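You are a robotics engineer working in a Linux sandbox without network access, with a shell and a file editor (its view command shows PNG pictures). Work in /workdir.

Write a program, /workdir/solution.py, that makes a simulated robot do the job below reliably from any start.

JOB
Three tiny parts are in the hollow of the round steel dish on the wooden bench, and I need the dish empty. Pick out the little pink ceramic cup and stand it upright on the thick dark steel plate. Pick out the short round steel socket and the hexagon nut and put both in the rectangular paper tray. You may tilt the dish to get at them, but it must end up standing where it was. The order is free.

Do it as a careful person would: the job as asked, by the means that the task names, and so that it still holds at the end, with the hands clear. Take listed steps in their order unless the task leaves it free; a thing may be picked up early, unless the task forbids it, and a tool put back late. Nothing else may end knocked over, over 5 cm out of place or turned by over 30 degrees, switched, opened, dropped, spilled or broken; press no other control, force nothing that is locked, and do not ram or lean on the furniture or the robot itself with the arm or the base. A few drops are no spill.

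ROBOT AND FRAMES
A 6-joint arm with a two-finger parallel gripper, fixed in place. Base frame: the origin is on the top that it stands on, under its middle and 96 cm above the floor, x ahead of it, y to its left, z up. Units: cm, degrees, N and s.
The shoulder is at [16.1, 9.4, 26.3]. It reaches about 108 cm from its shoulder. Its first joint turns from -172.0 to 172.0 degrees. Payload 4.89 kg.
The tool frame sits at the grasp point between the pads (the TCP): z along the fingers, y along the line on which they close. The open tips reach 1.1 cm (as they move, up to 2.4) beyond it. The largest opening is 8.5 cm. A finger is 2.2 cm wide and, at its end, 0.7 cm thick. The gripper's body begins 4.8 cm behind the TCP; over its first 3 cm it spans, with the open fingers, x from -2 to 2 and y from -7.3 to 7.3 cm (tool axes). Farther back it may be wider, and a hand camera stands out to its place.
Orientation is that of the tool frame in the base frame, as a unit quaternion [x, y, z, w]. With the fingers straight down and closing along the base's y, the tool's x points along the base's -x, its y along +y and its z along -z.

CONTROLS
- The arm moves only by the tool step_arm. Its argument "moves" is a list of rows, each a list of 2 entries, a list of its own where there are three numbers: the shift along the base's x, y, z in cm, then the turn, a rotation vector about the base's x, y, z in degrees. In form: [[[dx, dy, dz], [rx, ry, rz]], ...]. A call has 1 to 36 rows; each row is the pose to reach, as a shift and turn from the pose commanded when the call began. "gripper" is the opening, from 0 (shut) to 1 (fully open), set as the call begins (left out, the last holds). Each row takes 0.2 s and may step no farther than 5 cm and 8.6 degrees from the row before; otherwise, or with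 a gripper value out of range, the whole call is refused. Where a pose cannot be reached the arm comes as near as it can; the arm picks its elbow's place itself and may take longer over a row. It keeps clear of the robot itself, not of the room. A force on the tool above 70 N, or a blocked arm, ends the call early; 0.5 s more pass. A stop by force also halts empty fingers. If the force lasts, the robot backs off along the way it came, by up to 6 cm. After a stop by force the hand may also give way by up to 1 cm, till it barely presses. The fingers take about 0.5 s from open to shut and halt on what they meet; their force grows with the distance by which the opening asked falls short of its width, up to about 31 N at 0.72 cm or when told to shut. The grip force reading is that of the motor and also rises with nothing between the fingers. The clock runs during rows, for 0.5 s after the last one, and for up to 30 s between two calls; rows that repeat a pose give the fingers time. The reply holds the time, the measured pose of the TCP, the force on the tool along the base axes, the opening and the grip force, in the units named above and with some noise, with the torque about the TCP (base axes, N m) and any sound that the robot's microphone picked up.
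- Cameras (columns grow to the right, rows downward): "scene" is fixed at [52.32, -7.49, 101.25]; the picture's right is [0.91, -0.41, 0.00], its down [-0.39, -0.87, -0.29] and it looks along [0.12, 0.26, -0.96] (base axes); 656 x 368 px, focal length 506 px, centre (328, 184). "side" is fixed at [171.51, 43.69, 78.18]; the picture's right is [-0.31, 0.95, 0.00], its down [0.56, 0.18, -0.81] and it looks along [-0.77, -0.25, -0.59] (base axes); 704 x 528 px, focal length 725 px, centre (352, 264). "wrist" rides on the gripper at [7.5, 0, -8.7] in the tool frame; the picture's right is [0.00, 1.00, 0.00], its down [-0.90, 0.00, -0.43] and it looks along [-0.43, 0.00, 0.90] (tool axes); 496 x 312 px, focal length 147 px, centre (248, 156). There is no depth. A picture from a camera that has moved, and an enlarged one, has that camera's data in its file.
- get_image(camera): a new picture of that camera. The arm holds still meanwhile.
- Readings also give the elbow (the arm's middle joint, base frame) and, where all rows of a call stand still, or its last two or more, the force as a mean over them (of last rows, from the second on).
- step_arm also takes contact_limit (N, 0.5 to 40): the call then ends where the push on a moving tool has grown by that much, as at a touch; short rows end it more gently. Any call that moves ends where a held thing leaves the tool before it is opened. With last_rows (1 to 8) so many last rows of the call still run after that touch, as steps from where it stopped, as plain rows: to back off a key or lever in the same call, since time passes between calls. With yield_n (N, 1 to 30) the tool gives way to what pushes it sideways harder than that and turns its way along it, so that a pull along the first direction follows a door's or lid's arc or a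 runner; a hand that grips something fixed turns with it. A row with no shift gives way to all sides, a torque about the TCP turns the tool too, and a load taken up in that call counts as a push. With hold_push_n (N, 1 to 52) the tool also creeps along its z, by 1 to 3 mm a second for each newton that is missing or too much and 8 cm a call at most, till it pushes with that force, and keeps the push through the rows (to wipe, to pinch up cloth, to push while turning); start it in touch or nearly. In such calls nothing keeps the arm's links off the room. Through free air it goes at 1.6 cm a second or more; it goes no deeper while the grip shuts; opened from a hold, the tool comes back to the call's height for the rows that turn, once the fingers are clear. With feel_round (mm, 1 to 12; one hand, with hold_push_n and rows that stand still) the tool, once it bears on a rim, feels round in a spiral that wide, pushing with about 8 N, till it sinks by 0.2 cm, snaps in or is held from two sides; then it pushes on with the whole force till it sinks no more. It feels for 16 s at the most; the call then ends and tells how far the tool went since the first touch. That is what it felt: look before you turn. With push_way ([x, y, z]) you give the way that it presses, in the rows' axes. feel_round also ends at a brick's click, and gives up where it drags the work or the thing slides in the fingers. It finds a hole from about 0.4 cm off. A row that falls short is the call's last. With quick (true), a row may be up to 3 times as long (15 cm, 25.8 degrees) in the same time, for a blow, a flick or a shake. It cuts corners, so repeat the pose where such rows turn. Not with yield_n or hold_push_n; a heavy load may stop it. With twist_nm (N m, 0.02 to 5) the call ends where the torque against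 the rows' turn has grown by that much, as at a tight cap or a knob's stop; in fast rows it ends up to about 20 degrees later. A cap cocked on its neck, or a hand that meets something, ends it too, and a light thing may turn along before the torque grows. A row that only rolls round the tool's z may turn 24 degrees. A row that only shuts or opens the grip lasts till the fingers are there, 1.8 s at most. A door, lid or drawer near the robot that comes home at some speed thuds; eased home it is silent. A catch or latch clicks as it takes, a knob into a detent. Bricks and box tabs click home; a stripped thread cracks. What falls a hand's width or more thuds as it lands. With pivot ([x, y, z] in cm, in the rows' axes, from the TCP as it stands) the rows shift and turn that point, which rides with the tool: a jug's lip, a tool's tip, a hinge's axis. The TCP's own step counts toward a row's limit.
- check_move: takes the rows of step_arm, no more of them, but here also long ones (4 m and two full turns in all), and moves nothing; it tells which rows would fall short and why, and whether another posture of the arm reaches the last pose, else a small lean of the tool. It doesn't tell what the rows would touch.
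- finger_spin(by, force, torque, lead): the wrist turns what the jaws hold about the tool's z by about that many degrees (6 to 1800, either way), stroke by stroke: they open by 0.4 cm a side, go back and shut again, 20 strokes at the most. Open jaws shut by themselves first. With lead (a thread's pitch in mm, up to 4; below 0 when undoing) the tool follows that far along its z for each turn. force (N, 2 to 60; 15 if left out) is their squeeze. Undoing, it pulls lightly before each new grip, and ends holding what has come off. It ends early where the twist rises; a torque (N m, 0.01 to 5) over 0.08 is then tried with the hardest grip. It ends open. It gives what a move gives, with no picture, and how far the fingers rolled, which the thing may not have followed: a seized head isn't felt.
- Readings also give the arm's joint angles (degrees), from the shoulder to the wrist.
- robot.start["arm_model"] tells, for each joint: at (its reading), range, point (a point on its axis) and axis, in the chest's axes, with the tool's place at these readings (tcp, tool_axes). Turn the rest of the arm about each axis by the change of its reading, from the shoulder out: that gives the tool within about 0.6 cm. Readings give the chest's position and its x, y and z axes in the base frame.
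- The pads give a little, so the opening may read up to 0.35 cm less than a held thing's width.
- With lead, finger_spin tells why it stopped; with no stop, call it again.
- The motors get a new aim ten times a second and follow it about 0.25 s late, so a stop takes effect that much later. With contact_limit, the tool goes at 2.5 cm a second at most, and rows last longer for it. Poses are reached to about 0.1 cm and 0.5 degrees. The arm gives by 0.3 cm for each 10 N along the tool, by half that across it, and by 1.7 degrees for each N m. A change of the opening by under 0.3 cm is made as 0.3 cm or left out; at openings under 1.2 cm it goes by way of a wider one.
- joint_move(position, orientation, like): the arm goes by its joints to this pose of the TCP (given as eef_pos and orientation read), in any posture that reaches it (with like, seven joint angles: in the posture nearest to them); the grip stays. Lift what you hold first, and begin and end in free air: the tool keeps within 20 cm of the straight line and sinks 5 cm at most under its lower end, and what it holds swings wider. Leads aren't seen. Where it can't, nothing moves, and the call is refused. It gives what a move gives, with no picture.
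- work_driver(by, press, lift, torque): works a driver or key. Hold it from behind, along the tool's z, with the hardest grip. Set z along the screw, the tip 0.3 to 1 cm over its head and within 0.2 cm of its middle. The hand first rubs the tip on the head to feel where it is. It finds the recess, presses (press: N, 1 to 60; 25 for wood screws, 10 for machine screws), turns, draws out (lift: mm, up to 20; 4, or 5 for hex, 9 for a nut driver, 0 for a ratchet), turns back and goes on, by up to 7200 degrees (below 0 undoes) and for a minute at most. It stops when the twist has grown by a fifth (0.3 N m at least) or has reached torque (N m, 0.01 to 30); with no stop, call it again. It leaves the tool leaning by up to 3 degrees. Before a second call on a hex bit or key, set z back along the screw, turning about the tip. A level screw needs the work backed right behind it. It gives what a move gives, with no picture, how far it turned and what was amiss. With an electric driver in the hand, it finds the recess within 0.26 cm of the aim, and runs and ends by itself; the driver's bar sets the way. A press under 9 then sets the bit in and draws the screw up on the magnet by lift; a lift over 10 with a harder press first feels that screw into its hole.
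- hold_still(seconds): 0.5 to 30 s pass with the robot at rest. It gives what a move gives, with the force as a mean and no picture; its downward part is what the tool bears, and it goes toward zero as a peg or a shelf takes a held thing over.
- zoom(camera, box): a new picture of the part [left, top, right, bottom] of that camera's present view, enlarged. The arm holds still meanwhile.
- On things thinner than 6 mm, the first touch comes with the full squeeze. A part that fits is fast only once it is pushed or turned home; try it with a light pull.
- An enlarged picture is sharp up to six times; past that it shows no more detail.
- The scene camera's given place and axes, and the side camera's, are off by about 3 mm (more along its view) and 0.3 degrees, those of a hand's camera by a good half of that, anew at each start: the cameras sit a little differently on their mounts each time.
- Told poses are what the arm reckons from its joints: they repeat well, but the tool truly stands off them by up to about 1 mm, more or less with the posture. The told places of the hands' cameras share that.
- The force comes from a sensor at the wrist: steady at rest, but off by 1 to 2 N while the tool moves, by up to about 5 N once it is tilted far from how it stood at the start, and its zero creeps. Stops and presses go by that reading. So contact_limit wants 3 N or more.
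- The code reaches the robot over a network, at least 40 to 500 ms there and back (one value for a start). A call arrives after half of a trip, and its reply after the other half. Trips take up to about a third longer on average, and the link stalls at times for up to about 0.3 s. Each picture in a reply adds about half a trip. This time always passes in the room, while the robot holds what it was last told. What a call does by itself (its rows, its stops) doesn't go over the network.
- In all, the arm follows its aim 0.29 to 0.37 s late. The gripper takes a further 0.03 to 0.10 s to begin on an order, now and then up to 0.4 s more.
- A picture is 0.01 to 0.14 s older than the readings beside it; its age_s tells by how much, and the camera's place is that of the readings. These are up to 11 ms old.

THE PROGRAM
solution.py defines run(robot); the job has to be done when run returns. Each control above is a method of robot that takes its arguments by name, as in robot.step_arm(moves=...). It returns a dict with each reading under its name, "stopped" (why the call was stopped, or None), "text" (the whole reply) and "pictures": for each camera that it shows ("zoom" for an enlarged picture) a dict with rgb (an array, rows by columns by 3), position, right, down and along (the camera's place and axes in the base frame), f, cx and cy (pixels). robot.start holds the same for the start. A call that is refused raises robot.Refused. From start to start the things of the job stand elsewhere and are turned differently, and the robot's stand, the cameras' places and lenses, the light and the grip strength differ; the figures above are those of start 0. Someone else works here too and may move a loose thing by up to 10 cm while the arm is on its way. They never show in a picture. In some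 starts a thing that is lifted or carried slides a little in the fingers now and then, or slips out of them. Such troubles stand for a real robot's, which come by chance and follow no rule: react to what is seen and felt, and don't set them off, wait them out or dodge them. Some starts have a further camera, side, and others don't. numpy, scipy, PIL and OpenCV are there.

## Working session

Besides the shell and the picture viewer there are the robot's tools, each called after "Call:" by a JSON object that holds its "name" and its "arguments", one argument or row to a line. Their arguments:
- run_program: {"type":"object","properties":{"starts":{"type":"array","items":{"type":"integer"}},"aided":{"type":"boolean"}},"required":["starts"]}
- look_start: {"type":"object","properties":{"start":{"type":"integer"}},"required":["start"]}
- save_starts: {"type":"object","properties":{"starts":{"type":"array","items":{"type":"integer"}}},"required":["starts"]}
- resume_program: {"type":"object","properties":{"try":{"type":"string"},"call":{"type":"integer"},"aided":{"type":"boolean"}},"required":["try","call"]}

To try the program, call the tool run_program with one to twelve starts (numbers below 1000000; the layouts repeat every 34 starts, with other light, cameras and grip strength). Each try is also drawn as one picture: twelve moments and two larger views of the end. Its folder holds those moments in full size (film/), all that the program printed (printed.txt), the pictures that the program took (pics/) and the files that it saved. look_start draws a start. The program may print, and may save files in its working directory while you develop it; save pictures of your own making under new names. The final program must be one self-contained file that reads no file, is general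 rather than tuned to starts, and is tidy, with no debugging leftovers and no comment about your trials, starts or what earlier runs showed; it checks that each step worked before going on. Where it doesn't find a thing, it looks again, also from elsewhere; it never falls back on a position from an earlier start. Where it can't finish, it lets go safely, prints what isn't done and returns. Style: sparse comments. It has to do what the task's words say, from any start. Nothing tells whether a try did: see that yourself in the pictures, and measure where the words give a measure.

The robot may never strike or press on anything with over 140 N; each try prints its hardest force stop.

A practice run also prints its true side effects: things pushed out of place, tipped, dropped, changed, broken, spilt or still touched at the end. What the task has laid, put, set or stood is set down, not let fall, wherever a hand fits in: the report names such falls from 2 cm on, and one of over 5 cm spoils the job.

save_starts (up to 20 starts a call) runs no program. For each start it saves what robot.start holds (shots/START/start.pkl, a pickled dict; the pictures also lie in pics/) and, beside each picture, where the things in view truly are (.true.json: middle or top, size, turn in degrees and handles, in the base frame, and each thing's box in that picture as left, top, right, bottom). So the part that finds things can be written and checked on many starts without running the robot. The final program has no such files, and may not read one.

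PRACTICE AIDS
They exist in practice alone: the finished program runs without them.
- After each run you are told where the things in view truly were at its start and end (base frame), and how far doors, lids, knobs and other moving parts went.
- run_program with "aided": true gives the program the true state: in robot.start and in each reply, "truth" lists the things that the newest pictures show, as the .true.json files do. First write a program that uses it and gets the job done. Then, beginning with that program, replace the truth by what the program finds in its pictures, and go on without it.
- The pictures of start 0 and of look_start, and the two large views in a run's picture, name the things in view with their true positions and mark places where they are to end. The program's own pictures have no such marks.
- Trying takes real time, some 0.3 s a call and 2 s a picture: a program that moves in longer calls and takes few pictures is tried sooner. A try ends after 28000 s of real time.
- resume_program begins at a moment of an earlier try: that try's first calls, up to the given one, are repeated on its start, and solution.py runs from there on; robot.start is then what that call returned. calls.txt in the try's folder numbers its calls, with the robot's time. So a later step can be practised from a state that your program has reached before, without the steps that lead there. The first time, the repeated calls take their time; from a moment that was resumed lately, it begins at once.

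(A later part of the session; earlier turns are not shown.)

Call:
{"name": "run_program", "arguments": {
  "starts": [3,5,10,12,14,18,23,13,15,16,17,19],
  "aided": true
}}

```text
start 3: the program ran to its end; ended at 165 s after 112 calls; force stops 0; side effects: none; picture: runs/009_start3/film.png
truly, at the start (base frame, cm): ceramic nozzle middle [72.0, 3.8, -4.2], turned 0.0 degrees; thick steel plate middle [102.5, 11.9, -7.4], turned 18.0 degrees; socket middle [78.0, 1.8, -5.2], turned 0.0 degrees; paper tray middle [55.5, -11.4, -5.5], turned -17.0 degrees; nut middle [73.0, -1.2, -6.2], turned 0.0 degrees
truly, at the end (base frame, cm): ceramic nozzle middle [100.6, 13.8, -4.4], turned 28.0 degrees; thick steel plate middle [102.5, 11.9, -7.4], turned 18.0 degrees; socket middle [55.8, -9.8, -6.2], turned -106.0 degrees; paper tray middle [55.5, -11.4, -5.5], turned -17.0 degrees; nut middle [54.9, -13.0, -7.2], turned 13.0 degrees; steel parts dish middle [75.0, 1.8, -5.9], turned 0.0 degrees; measuring jug middle [110.0, -2.6, -0.7], turned 180.0 degrees
SLIDE socket put/set_down/grip/rest [-0.19 -0.04  1.55] [-0.3  -0.16  1.88] at [55.8, -9.7, -6.2] tilt 0 w 2.84
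SLIDE nut put/set_down/grip/rest [-0.2  -0.01  2.36] [-0.2   0.08  2.78] at [54.9, -13.0, -7.2] tilt 0 w 2.84
Done.

start 5: the program ran to its end; ended at 220 s after 126 calls; force stops 0; side effects: none; picture: runs/009_start5/film.png
truly, at the start (base frame, cm): ceramic nozzle middle [77.0, 15.7, -4.2], turned 0.0 degrees; thick steel plate middle [100.6, 28.8, -7.4], turned -50.0 degrees; socket middle [83.0, 13.7, -5.2], turned 0.0 degrees; paper tray middle [68.9, -9.7, -5.5], turned 50.0 degrees; nut middle [78.0, 10.7, -6.2], turned 0.0 degrees; steel parts dish middle [80.0, 13.7, -5.9], turned 0.0 degrees
truly, at the end (base frame, cm): ceramic nozzle middle [97.1, 29.5, -4.4], turned 38.0 degrees; thick steel plate middle [100.6, 28.8, -7.4], turned -50.0 degrees; socket middle [67.7, -8.9, -6.2], turned -51.0 degrees; paper tray middle [68.9, -9.7, -5.5], turned 50.0 degrees; nut middle [69.0, -12.7, -7.2], turned -101.0 degrees; steel parts dish middle [80.0, 13.7, -5.9], turned 0.0 degrees; measuring jug middle [115.0, 9.3, -0.7], turned -180.0 degrees
MOVED socket [83.0, 13.7, -5.2] -> [80.2, 14.9, -5.2] tilt 0 in pick/go/reach/move tcp [82.93, 13.68, 0.66]
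socket: the socket is no longer where it was
Done.

start 10: the program ran to its end; ended at 176 s after 123 calls; force stops 0; side effects: none; picture: runs/009_start10/film.png
truly, at the start (base frame, cm): ceramic nozzle middle [41.4, -10.3, 3.8], turned -45.0 degrees; thick steel plate middle [56.8, -25.2, 0.6], turned -124.0 degrees; socket middle [44.3, -16.0, 2.8], turned -45.0 degrees; paper tray middle [37.3, 7.7, 2.5], turned -100.0 degrees; nut middle [38.6, -14.6, 1.8], turned -45.0 degrees; steel parts dish middle [42.1, -13.8, 2.1], turned -45.0 degrees
truly, at the end (base frame, cm): ceramic nozzle middle [59.0, -26.7, 3.6], turned 8.0 degrees; thick steel plate middle [56.8, -25.2, 0.6], turned -124.0 degrees; socket middle [35.6, 8.0, 1.8], turned 20.0 degrees; paper tray middle [37.3, 7.7, 2.5], turned -100.0 degrees; nut middle [39.0, 7.3, 0.8], turned -70.0 degrees; steel parts dish middle [42.1, -13.8, 2.1], turned -45.0 degrees; right fitting bench drawer middle [33.5, -12.8, -13.9], slid to 0.0 (shut 0.0, open 38.5); measuring jug middle [63.8, -41.7, 7.3], turned 135.0 degrees
truly, parts that move: right fitting bench drawer slides from 0 (shut) to 385 (open) mm: 0 at the start, 0 to 0 on the way, 0 at the end
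MOVED socket [44.3, -16.0, 2.8] -> [40.5, -10.7, 2.8] tilt 0 in pick/g/approach/go/reach/move tcp [44.18, -15.99, 10.61]
socket: the socket is no longer where it was
Done.

start 12: the program ran to its end; ended at 197 s after 123 calls; force stops 0; side effects: none; picture: runs/009_start12/film.png
truly, at the start (base frame, cm): ceramic nozzle middle [42.9, -11.8, 3.8], turned -45.0 degrees; thick steel plate middle [60.2, -20.1, 0.6], turned -144.0 degrees; socket middle [45.8, -17.4, 2.8], turned -45.0 degrees; paper tray middle [29.3, -25.0, 2.5], turned 20.0 degrees; nut middle [40.1, -16.0, 1.8], turned -45.0 degrees; steel parts dish middle [43.6, -15.3, 2.1], turned -45.0 degrees; measuring jug middle [65.3, -43.2, 7.3], turned 135.0 degrees
truly, at the end (base frame, cm): ceramic nozzle middle [61.9, -22.1, 3.6], turned 13.0 degrees; thick steel plate middle [60.2, -20.1, 0.6], turned -144.0 degrees; socket middle [28.5, -23.0, 1.8], turned -16.0 degrees; paper tray middle [29.3, -25.0, 2.5], turned 20.0 degrees; nut middle [29.9, -26.8, 0.8], turned -130.0 degrees; steel parts dish middle [43.6, -15.3, 2.1], turned -45.0 degrees; right fitting bench drawer middle [33.5, -12.8, -13.9], slid to 0.0 (shut 0.0, open 38.5); measuring jug middle [65.3, -43.2, 7.3], turned 135.0 degrees
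truly, parts that move: right fitting bench drawer slides from 0 (shut) to 385 (open) mm: 0 at the start, 0 to 0 on the way, 0 at the end; left fitting bench drawer slides from 0 (shut) to 385 (open) mm: 0 at the start, 0 to 0 on the way, 0 at the end
MOVED socket [45.8, -17.4, 2.8] -> [42.8, -12.7, 2.8] tilt 0 in pick/g/approach/go/reach/move tcp [45.67, -17.43, 10.73]
socket: the socket is no longer where it was
Done.

start 14: the program ran to its end; ended at 344 s after 222 calls; force stops 0; side effects: none; picture: runs/009_start14/film.png
truly, at the start (base frame, cm): ceramic nozzle middle [21.9, -26.4, 3.8], turned -90.0 degrees; thick steel plate middle [31.1, -50.4, 0.6], turned 67.0 degrees; socket middle [19.9, -32.4, 2.8], turned -90.0 degrees; paper tray middle [31.7, 1.1, 2.5], turned -180.0 degrees; nut middle [16.9, -27.4, 1.8], turned -90.0 degrees
truly, at the end (base frame, cm): ceramic nozzle middle [33.5, -51.7, 3.6], turned -31.0 degrees; thick steel plate middle [31.1, -50.4, 0.6], turned 67.0 degrees; socket middle [27.1, -16.5, 0.9], turned -60.0 degrees; paper tray middle [31.7, 1.1, 2.5], turned -180.0 degrees; nut middle [31.7, 1.0, 0.8], turned -119.0 degrees; steel parts dish middle [19.9, -29.4, 2.1], turned -90.0 degrees; measuring jug middle [15.5, -64.3, 7.3], turned 90.0 degrees
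SLIDE socket put/g/approach/go/reach/move [-0.05 -0.02  3.06] [-4.01 -3.76 10.48] at [27.1, -16.5, 0.9] tilt 90 w 0.0
socket: it slipped from the fingers
socket: the socket was not found
nut: it slipped from the fingers
socket: the socket was not found
socket: the socket was not found
socket: the socket was not found
socket: the socket was not found
Not done: socket

start 18: the program ran to its end; ended at 177 s after 112 calls; force stops 0; side effects: none; picture: runs/009_start18/film.png
truly, at the start (base frame, cm): ceramic nozzle middle [61.2, -17.0, 3.8], turned -180.0 degrees; thick steel plate middle [19.4, -27.6, 0.6], turned -161.0 degrees; socket middle [55.2, -15.0, 2.8], turned -180.0 degrees; paper tray middle [78.5, -15.0, 2.5], turned -28.0 degrees; nut middle [60.2, -12.0, 1.8], turned -180.0 degrees; measuring jug middle [23.3, -10.6, 7.3], turned 0.0 degrees
truly, at the end (base frame, cm): ceramic nozzle middle [20.4, -30.1, 3.6], turned 147.0 degrees; thick steel plate middle [19.4, -27.6, 0.6], turned -161.0 degrees; socket middle [77.6, -16.6, 1.8], turned -104.0 degrees; paper tray middle [78.5, -15.0, 2.5], turned -28.0 degrees; nut middle [79.4, -13.1, 0.8], turned -178.0 degrees; steel parts dish middle [58.2, -15.0, 2.1], turned 180.0 degrees; right fitting bench drawer middle [42.3, -9.6, -13.9], slid to 0.0 (shut 0.0, open 38.5); measuring jug middle [23.3, -10.6, 7.3], turned 0.0 degrees
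truly, parts that move: right fitting bench drawer slides from 0 (shut) to 385 (open) mm: 0 at the start, 0 to 0 on the way, 0 at the end
Done.

start 23: the program ran to its end; ended at 157 s after 112 calls; force stops 0; side effects: none; picture: runs/009_start23/film.png
truly, at the start (base frame, cm): ceramic nozzle middle [43.4, -12.2, 3.8], turned -45.0 degrees; thick steel plate middle [45.5, -37.2, 0.6], turned -151.0 degrees; socket middle [46.2, -17.9, 2.8], turned -45.0 degrees; paper tray middle [30.6, 10.5, 2.5], turned 120.0 degrees; nut middle [40.5, -16.5, 1.8], turned -45.0 degrees; steel parts dish middle [44.1, -15.8, 2.1], turned -45.0 degrees; bench grinder plug middle [45.1, -78.0, 22.0], turned 135.0 degrees; measuring jug middle [65.7, -43.6, 7.3], turned 135.0 degrees
truly, at the end (base frame, cm): ceramic nozzle middle [46.8, -39.6, 3.6], turned -12.0 degrees; thick steel plate middle [45.5, -37.2, 0.6], turned -151.0 degrees; socket middle [32.2, 11.1, 1.8], turned 30.0 degrees; paper tray middle [30.6, 10.5, 2.5], turned 120.0 degrees; nut middle [28.9, 9.7, 0.8], turned -31.0 degrees; steel parts dish middle [44.1, -15.8, 2.1], turned -45.0 degrees; measuring jug middle [65.7, -43.6, 7.3], turned 135.0 degrees
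SLIDE nut put/set_down/grip/rest [-0.08 -0.01  2.04] [-0.02  0.07  2.48] at [28.9, 9.7, 0.8] tilt 0 w 2.75
Done.

start 13: the program ran to its end; ended at 179 s after 126 calls; force stops 0; side effects: none; picture: runs/009_start13/film.png
truly, at the start (base frame, cm): ceramic nozzle middle [78.6, 22.0, -4.2], turned 0.0 degrees; thick steel plate middle [96.0, 27.6, -7.4], turned 99.0 degrees; socket middle [84.6, 20.0, -5.2], turned 0.0 degrees; paper tray middle [55.2, 12.1, -5.5], turned 121.0 degrees; nut middle [79.6, 17.0, -6.2], turned 0.0 degrees
truly, at the end (base frame, cm): ceramic nozzle middle [93.7, 27.3, -4.4], turned 48.0 degrees; thick steel plate middle [96.0, 27.6, -7.4], turned 99.0 degrees; socket middle [53.7, 11.2, -6.2], turned 21.0 degrees; paper tray middle [55.2, 12.1, -5.5], turned 121.0 degrees; nut middle [56.7, 13.1, -7.2], turned -29.0 degrees; steel parts dish middle [81.6, 20.0, -5.9], turned 0.0 degrees; right fitting bench drawer middle [82.8, 14.6, -21.9], slid to 0.0 (shut 0.0, open 38.5); measuring jug middle [116.6, 15.6, -0.7], turned 180.0 degrees
truly, parts that move: right fitting bench drawer slides from 0 (shut) to 385 (open) mm: 0 at the start, 0 to 0 on the way, 0 at the end
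MOVED nut [79.6, 17.0, -6.2] -> [83.4, 22.5, -6.2] tilt 0 in pick/go/reach/move tcp [79.51, 17.04, -1.85]
nut: the nut is no longer where it was
Done.

start 15: the program ran to its end; ended at 205 s after 112 calls; force stops 0; side effects: none; picture: runs/009_start15/film.png
truly, at the start (base frame, cm): ceramic nozzle middle [72.0, 27.0, -4.2], turned 0.0 degrees; thick steel plate middle [93.6, 15.4, -7.4], turned 88.0 degrees; socket middle [78.0, 25.0, -5.2], turned 0.0 degrees; paper tray middle [49.7, 15.4, -5.5], turned 42.0 degrees; nut middle [73.0, 22.0, -6.2], turned 0.0 degrees; steel parts dish middle [75.0, 25.0, -5.9], turned 0.0 degrees
truly, at the end (base frame, cm): ceramic nozzle middle [91.2, 15.5, -4.4], turned 41.0 degrees; thick steel plate middle [93.6, 15.4, -7.4], turned 88.0 degrees; socket middle [48.5, 16.7, -6.2], turned -65.0 degrees; paper tray middle [49.7, 15.4, -5.5], turned 42.0 degrees; nut middle [50.9, 14.0, -7.2], turned -107.0 degrees; steel parts dish middle [75.0, 25.0, -5.9], turned 0.0 degrees; measuring jug middle [110.0, 20.6, -0.7], turned 180.0 degrees
Done.

start 16: the program ran to its end; ended at 192 s after 126 calls; force stops 0; side effects: none; picture: runs/009_start16/film.png
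truly, at the start (base frame, cm): ceramic nozzle middle [81.2, 22.0, -4.2], turned 0.0 degrees; thick steel plate middle [102.8, 21.5, -7.4], turned -88.0 degrees; socket middle [87.2, 20.0, -5.2], turned 0.0 degrees; paper tray middle [53.2, 13.4, -5.5], turned 21.0 degrees; nut middle [82.2, 17.0, -6.2], turned 0.0 degrees
truly, at the end (base frame, cm): ceramic nozzle middle [100.6, 21.2, -4.4], turned 32.0 degrees; thick steel plate middle [102.8, 21.5, -7.4], turned -88.0 degrees; socket middle [52.5, 15.0, -6.2], turned -81.0 degrees; paper tray middle [53.2, 13.4, -5.5], turned 21.0 degrees; nut middle [53.8, 11.6, -7.2], turned 51.0 degrees; steel parts dish middle [84.2, 20.0, -5.9], turned 0.0 degrees; measuring jug middle [119.2, 15.6, -0.7], turned 180.0 degrees
MOVED socket [87.2, 20.0, -5.2] -> [84.7, 21.7, -5.2] tilt 0 in pick/go/reach/move tcp [87.17, 20.01, 0.57]
socket: the socket is no longer where it was
Done.

start 17: the program ran to its end; ended at 177 s after 127 calls; force stops 0; side effects: none; picture: runs/009_start17/film.png
truly, at the start (base frame, cm): ceramic nozzle middle [72.0, -2.5, -4.2], turned 0.0 degrees; thick steel plate middle [105.1, 9.8, -7.4], turned 96.0 degrees; socket middle [78.0, -4.5, -5.2], turned 0.0 degrees; paper tray middle [50.8, -11.9, -5.5], turned 127.0 degrees; nut middle [73.0, -7.5, -6.2], turned 0.0 degrees; steel parts dish middle [75.0, -4.5, -5.9], turned 0.0 degrees
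truly, at the end (base frame, cm): ceramic nozzle middle [102.9, 9.5, -4.4], turned 25.0 degrees; thick steel plate middle [105.1, 9.8, -7.4], turned 96.0 degrees; socket middle [49.6, -12.9, -6.2], turned 38.0 degrees; paper tray middle [50.8, -11.9, -5.5], turned 127.0 degrees; nut middle [52.2, -10.8, -7.2], turned -22.0 degrees; steel parts dish middle [75.0, -4.5, -5.9], turned 0.0 degrees; measuring jug middle [110.0, -8.9, -0.7], turned 180.0 degrees
nut: it slipped from the fingers
Done.

start 19: the program ran to its end; ended at 166 s after 109 calls; force stops 0; side effects: none; picture: runs/009_start19/film.png
truly, at the start (base frame, cm): ceramic nozzle middle [72.0, 15.6, -4.2], turned 0.0 degrees; thick steel plate middle [95.1, 27.5, -7.4], turned -23.0 degrees; socket middle [78.0, 13.6, -5.2], turned 0.0 degrees; paper tray middle [65.0, -6.0, -5.5], turned 155.0 degrees; nut middle [73.0, 10.6, -6.2], turned 0.0 degrees; steel parts dish middle [75.0, 13.6, -5.9], turned 0.0 degrees
truly, at the end (base frame, cm): ceramic nozzle middle [94.2, 25.2, -4.4], turned 46.0 degrees; thick steel plate middle [95.1, 27.5, -7.4], turned -23.0 degrees; socket middle [65.6, -4.0, -6.2], turned 56.0 degrees; paper tray middle [65.0, -6.0, -5.5], turned 155.0 degrees; nut middle [64.0, -7.5, -7.2], turned 6.0 degrees; steel parts dish middle [75.0, 13.6, -5.9], turned 0.0 degrees; measuring jug middle [110.0, 9.2, -0.7], turned 180.0 degrees
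Done.
```

```bash
cd /workdir && cp solution.py tmp/sol_009.py; for i in 14 17; do echo == $i; grep -n "slipped\|SLIDE\|leave\|left the\|let_go" runs/009_start$i/trace.txt | head -5 | cut -c1-200; done; grep -v "pic \|> best\|> track\|> cand" runs/009_start14/trace.txt | sed -n '/fit_part  socket/,+22p' | head -30 | cut -c1-250; echo ...;  grep -v "pic \|> best\|> track\|> cand" runs/009_start14/trace.txt | sed -n '/fit_part  nut/,+22p' | head -24| cut -c1-250; echo ....; grep -v "pic \|> best\|> track\|> cand" runs/009_start17/trace.txt | sed -n '/fit_part  nut/,+22p' | head -24| cut -c1-250
```

```text
== 14
105:SLIDE socket put/g/approach/go/reach/move [-0.05 -0.02  3.06] [-4.01 -3.76 10.48] at [27.1, -16.5, 0.9] tilt 90 w 0.0
106:60 92.5 put/g/approach/go/reach/move [31.32, -11.17, 10.59] [-63.  -7. -14.] [0.0, -0.1, -0.1] 0.0 stopped in row 14: the held thing left the tool; the commanded pose is now the measured on  [-4.0
107:61 93.7 let_go/rest [31.32, -11.16, 10.59] [-63.  -7. -14.] [-0.1, -0.5, 0.4] 0.0   [-4.04 -3.76 10.48] 90
108:62 95.1 let_go/grip/rest [31.32, -11.16, 10.58] [-63.  -7. -14.] [0.0, -0.3, 0.0] 2.81    
109:63 96.7 let_go/grip/rest [31.32, -11.16, 10.58] [-63.  -7. -14.] [-0.2, -0.3, 0.3] 8.51    
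== 17
154:88 125.3 pick/go/reach/move [72.91, -7.61, 2.51] [59. -0.  0.] [0.1, 0.3, -0.1] 0.0 stopped in row 7: the held thing left the tool; the commanded pose is now the measured one  [-0.01 -0.15  8.71] 
155:89 126.3 let_go/rest [72.91, -7.61, 2.51] [59. -0.  0.] [0.0, 0.0, 0.0] 0.0   [-0.02 -0.17  8.71] 0
156:90 127.8 let_go/grip/rest [72.9, -7.6, 2.51] [59. -0.  0.] [0.0, 0.0, -0.3] 2.81    
157:91 129.3 let_go/grip/rest [72.9, -7.6, 2.5] [59. -0.  0.] [-0.2, 0.0, -0.2] 8.48    
   > fit_part  socket(0.44 [ 19.9  -32.28   1.48] y-0 U) 0.1s
55 84.4 pick/go/reach/move [19.93, -32.29, 4.32] [-69.   0.  -0.] [-0.1, -0.2, 0.9] 3.26    
   > fit_part  socket(0.40 [ 19.85 -32.22   1.48] y1 U) 0.1s
57 86.1 pick/grip/rest [19.93, -32.29, 4.33] [-69.   0.  -0.] [0.0, 0.3, 0.7] 1.89    
58 88.3 pick/go/reach/move [19.9, -32.34, 10.56] [-69.   0.   0.] [0.1, 0.2, -0.1] 1.66   [-0.05 -0.02  3.06] 1
SLIDE socket put/g/approach/go/reach/move [-0.05 -0.02  3.06] [-4.01 -3.76 10.48] at [27.1, -16.5, 0.9] tilt 90 w 0.0
60 92.5 put/g/approach/go/reach/move [31.32, -11.17, 10.59] [-63.  -7. -14.] [0.0, -0.1, -0.1] 0.0 stopped in row 14: the held thing left the tool; the commanded pose is now the measured on  [-4.01 -3.76 10.48] 90
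61 93.7 let_go/rest [31.32, -11.16, 10.59] [-63.  -7. -14.] [-0.1, -0.5, 0.4] 0.0   [-4.04 -3.76 10.48] 90
62 95.1 let_go/grip/rest [31.32, -11.16, 10.58] [-63.  -7. -14.] [0.0, -0.3, 0.0] 2.81    
63 96.7 let_go/grip/rest [31.32, -11.16, 10.58] [-63.  -7. -14.] [-0.2, -0.3, 0.3] 8.51    
65 100.1 locate/g/inspect/look/g/approach/go/reach/move [24.99, -30.81, 14.39] [-65.   0.  -0.] [-0.1, 0.1, 0.0] 8.51    
   > approach  [25.03, -30.78, 14.38, -64.5, 0.0, 0.0] 0.1s
68 102.7 locate/g/inspect/look/g/approach/go/reach/move [17.85, -34.21, 14.36] [-64.  -0.   0.] [0.5, 0.0, 0.2] 8.51    
   > approach  [17.89, -34.22, 14.38, -64.38, 0.0, 0.0] 0.1s
   > inspect ['dish'] {'nut': 'nut(0.33 [ 16.95 -27.39   1.48] y58 U)'} 2.4s
71 109.0 locate/g/inspect/look/g/approach/go/reach/move [34.53, -2.97, 14.39] [ 2. -0. -0.] [0.4, -0.4, 0.1] 8.51    
   > approach  [34.52, -2.95, 14.38, 2.13, 0.0, 0.0] 0.1s
74 111.7 locate/g/inspect/look/g/approach/go/reach/move [35.09, 5.1, 14.41] [ 2.  0. -0.] [0.0, -0.1, 0.4] 8.51    
   > approach  [35.02, 5.09, 14.38, 2.16, 0.0, 0.0] 0.1s
   > inspect ['tray'] {} 2.2s
77 120.6 locate/g/inspect/look/g/approach/go/reach/move [37.45, -50.21, 14.37] [-62.  -0.   0.] [0.1, 0.3, 0.6] 8.51    
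78 121.8 locate/g/inspect/look/g/approach/go/reach/move [36.28, -51.86, 14.38] [-64.   0.  -0.] [0.5, 0.5, 0.6] 8.51    
   > approach  [36.27, -51.86, 14.38, -63.48, 0.0, 0.0] 0.2s
...
   > fit_part  nut(0.33 [ 16.88 -27.35   1.48] y1 U) 0.1s
96 148.0 pick/go/reach/move [17.1, -27.49, 4.24] [-36.  -8.   0.] [-0.1, 0.5, 0.1] 3.37    
   > fit_part  nut(0.35 [ 16.87 -27.36   1.48] y2 U) 0.1s
98 149.7 pick/grip/rest [17.1, -27.49, 4.24] [-36.  -8.   0.] [-0.2, 0.2, 0.0] 1.63    
99 151.6 pick/go/reach/move [17.04, -27.53, 10.58] [-36.  -8.  -0.] [0.1, 0.1, -0.1] 0.0 stopped in row 7: the held thing left the tool; the commanded pose is now the measured one  [-1.87 -0.11  8.6 ] 0
100 152.8 let_go/rest [17.04, -27.53, 10.58] [-36.  -8.   0.] [0.0, 0.0, -0.1] 0.0   [-1.88 -0.12  8.6 ] 0
101 154.2 let_go/grip/rest [17.04, -27.53, 10.58] [-36.  -8.   0.] [0.0, 0.2, -0.2] 2.81    
102 155.8 let_go/grip/rest [17.04, -27.53, 10.57] [-36.  -8.   0.] [0.1, 0.1, 0.0] 8.51    
104 158.6 locate/g/inspect/look/g/approach/go/reach/move [17.77, -34.25, 14.47] [-64.   0.  -0.] [-0.1, 0.1, 0.3] 8.51    
   > approach  [17.77, -34.25, 14.38, -64.57, 0.0, 0.0] 0.1s
107 161.1 locate/g/inspect/look/g/approach/go/reach/move [24.93, -30.81, 14.3] [-65.  -0.   0.] [-0.1, 0.3, 0.5] 8.51    
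   > approach  [24.93, -30.84, 14.38, -64.67, 0.0, 0.0] 0.1s
   > inspect ['dish'] {'nut': 'nut(0.41 [ 17.52 -27.97   1.48] y-7 U)'} 2.3s
109 164.6 pick/grip/rest [24.91, -30.82, 14.3] [-65.  -0.   0.] [0.0, 0.2, 0.3] 3.37    
111 167.0 pick/g/approach/go/reach/move [17.56, -28.03, 10.63] [-37.   0.   0.] [0.1, -0.1, 0.5] 3.37    
   > approach ['nut'] [17.52, -27.97, 4.08, 323.13, 0.0, 0.0] 0.2s
112 169.7 pick/go/reach/move [17.51, -27.96, 6.23] [-37.   0.   0.] [0.2, 0.2, 0.9] 3.37    
   > fit_part  nut(0.35 [ 17.47 -27.93   1.48] y-7 U) 0.0s
114 172.0 pick/go/reach/move [17.44, -27.92, 4.06] [-37.  -0.  -0.] [0.0, -0.1, 0.7] 3.37    
   > fit_part  nut(0.29 [ 17.45 -27.92   1.48] y15 U) 0.0s
116 173.8 pick/grip/rest [17.44, -27.92, 4.06] [-37.  -0.  -0.] [0.0, 0.1, 0.6] 1.63    
117 175.9 pick/go/reach/move [17.47, -27.88, 10.6] [-37.   0.   0.] [0.1, 0.0, 0.2] 1.63   [-0.09 -0.08  2.2 ] 1
119 181.4 put/g/approach/go/reach/move [32.01, 1.08, 10.56] [-60.  -4.  -8.] [0.0, -0.2, 0.0] 1.59   [-0.09  0.03  2.48] 8
....
   > fit_part  nut(0.37 [72.94 -7.61 -6.57] y89 U) 0.1s
85 122.1 pick/go/reach/move [72.97, -7.58, -3.95] [60. -0. -0.] [-0.2, 0.0, 0.4] 3.31    
   > fit_part  nut(0.28 [72.93 -7.61 -6.57] y114 U) 0.1s
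87 123.5 pick/grip/rest [72.93, -7.68, -3.92] [60. -0. -0.] [-0.2, 0.2, 0.3] 1.6    
88 125.3 pick/go/reach/move [72.91, -7.61, 2.51] [59. -0.  0.] [0.1, 0.3, -0.1] 0.0 stopped in row 7: the held thing left the tool; the commanded pose is now the measured one  [-0.01 -0.15  8.71] 0
89 126.3 let_go/rest [72.91, -7.61, 2.51] [59. -0.  0.] [0.0, 0.0, 0.0] 0.0   [-0.02 -0.17  8.71] 0
90 127.8 let_go/grip/rest [72.9, -7.6, 2.51] [59. -0.  0.] [0.0, 0.0, -0.3] 2.81    
91 129.3 let_go/grip/rest [72.9, -7.6, 2.5] [59. -0.  0.] [-0.2, 0.0, -0.2] 8.48    
93 133.0 locate/g/inspect/look/g/approach/go/reach/move [78.09, -8.74, 6.3] [-4. -0. -0.] [-0.5, 0.3, -0.3] 8.51    
   > approach  [78.12, -8.76, 6.33, -3.77, 0.0, 0.0] 0.1s
96 135.1 locate/g/inspect/look/g/approach/go/reach/move [78.66, -0.88, 6.35] [-4.  0.  0.] [0.1, -0.1, 0.2] 8.51    
   > approach  [78.64, -0.84, 6.33, -3.82, 0.0, 0.0] 0.1s
   > inspect ['dish'] {'nut': 'nut(0.45 [72.95 -7.66 -6.57] y28 U)'} 1.6s
98 137.3 pick/grip/rest [78.66, -0.89, 6.33] [-4.  0.  0.] [0.1, -0.2, -0.1] 3.31    
100 140.7 pick/g/approach/go/reach/move [72.96, -7.61, 2.6] [57. -0. -0.] [0.1, 0.5, 0.1] 3.31    
   > approach ['nut'] [72.95, -7.66, -3.97, 57.66, 0.0, 0.0] 0.2s
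101 143.3 pick/go/reach/move [72.94, -7.68, -1.83] [57. -0.  0.] [0.1, 0.6, 0.2] 3.31    
   > fit_part  nut(0.38 [72.93 -7.76 -6.57] y28 U) 0.1s
103 145.2 pick/go/reach/move [72.95, -7.78, -4.0] [58.  0.  0.] [-0.2, 0.3, 0.2] 3.31    
   > fit_part  nut(0.28 [72.95 -7.75 -6.57] y57 U) 0.1s
105 146.7 pick/grip/rest [72.95, -7.78, -3.99] [58.  0.  0.] [-0.1, 0.3, 0.6] 1.64    
106 148.8 pick/go/reach/move [72.91, -7.72, 2.49] [58. -0.  0.] [0.1, 0.4, -0.8] 1.64   [-0.07 -0.07  2.19] 1
108 152.3 put/g/approach/go/reach/move [52.07, -10.89, 2.58] [37.  0. -0.] [0.2, 0.3, 0.0] 1.64   [-0.14 -0.    2.18] 0
```

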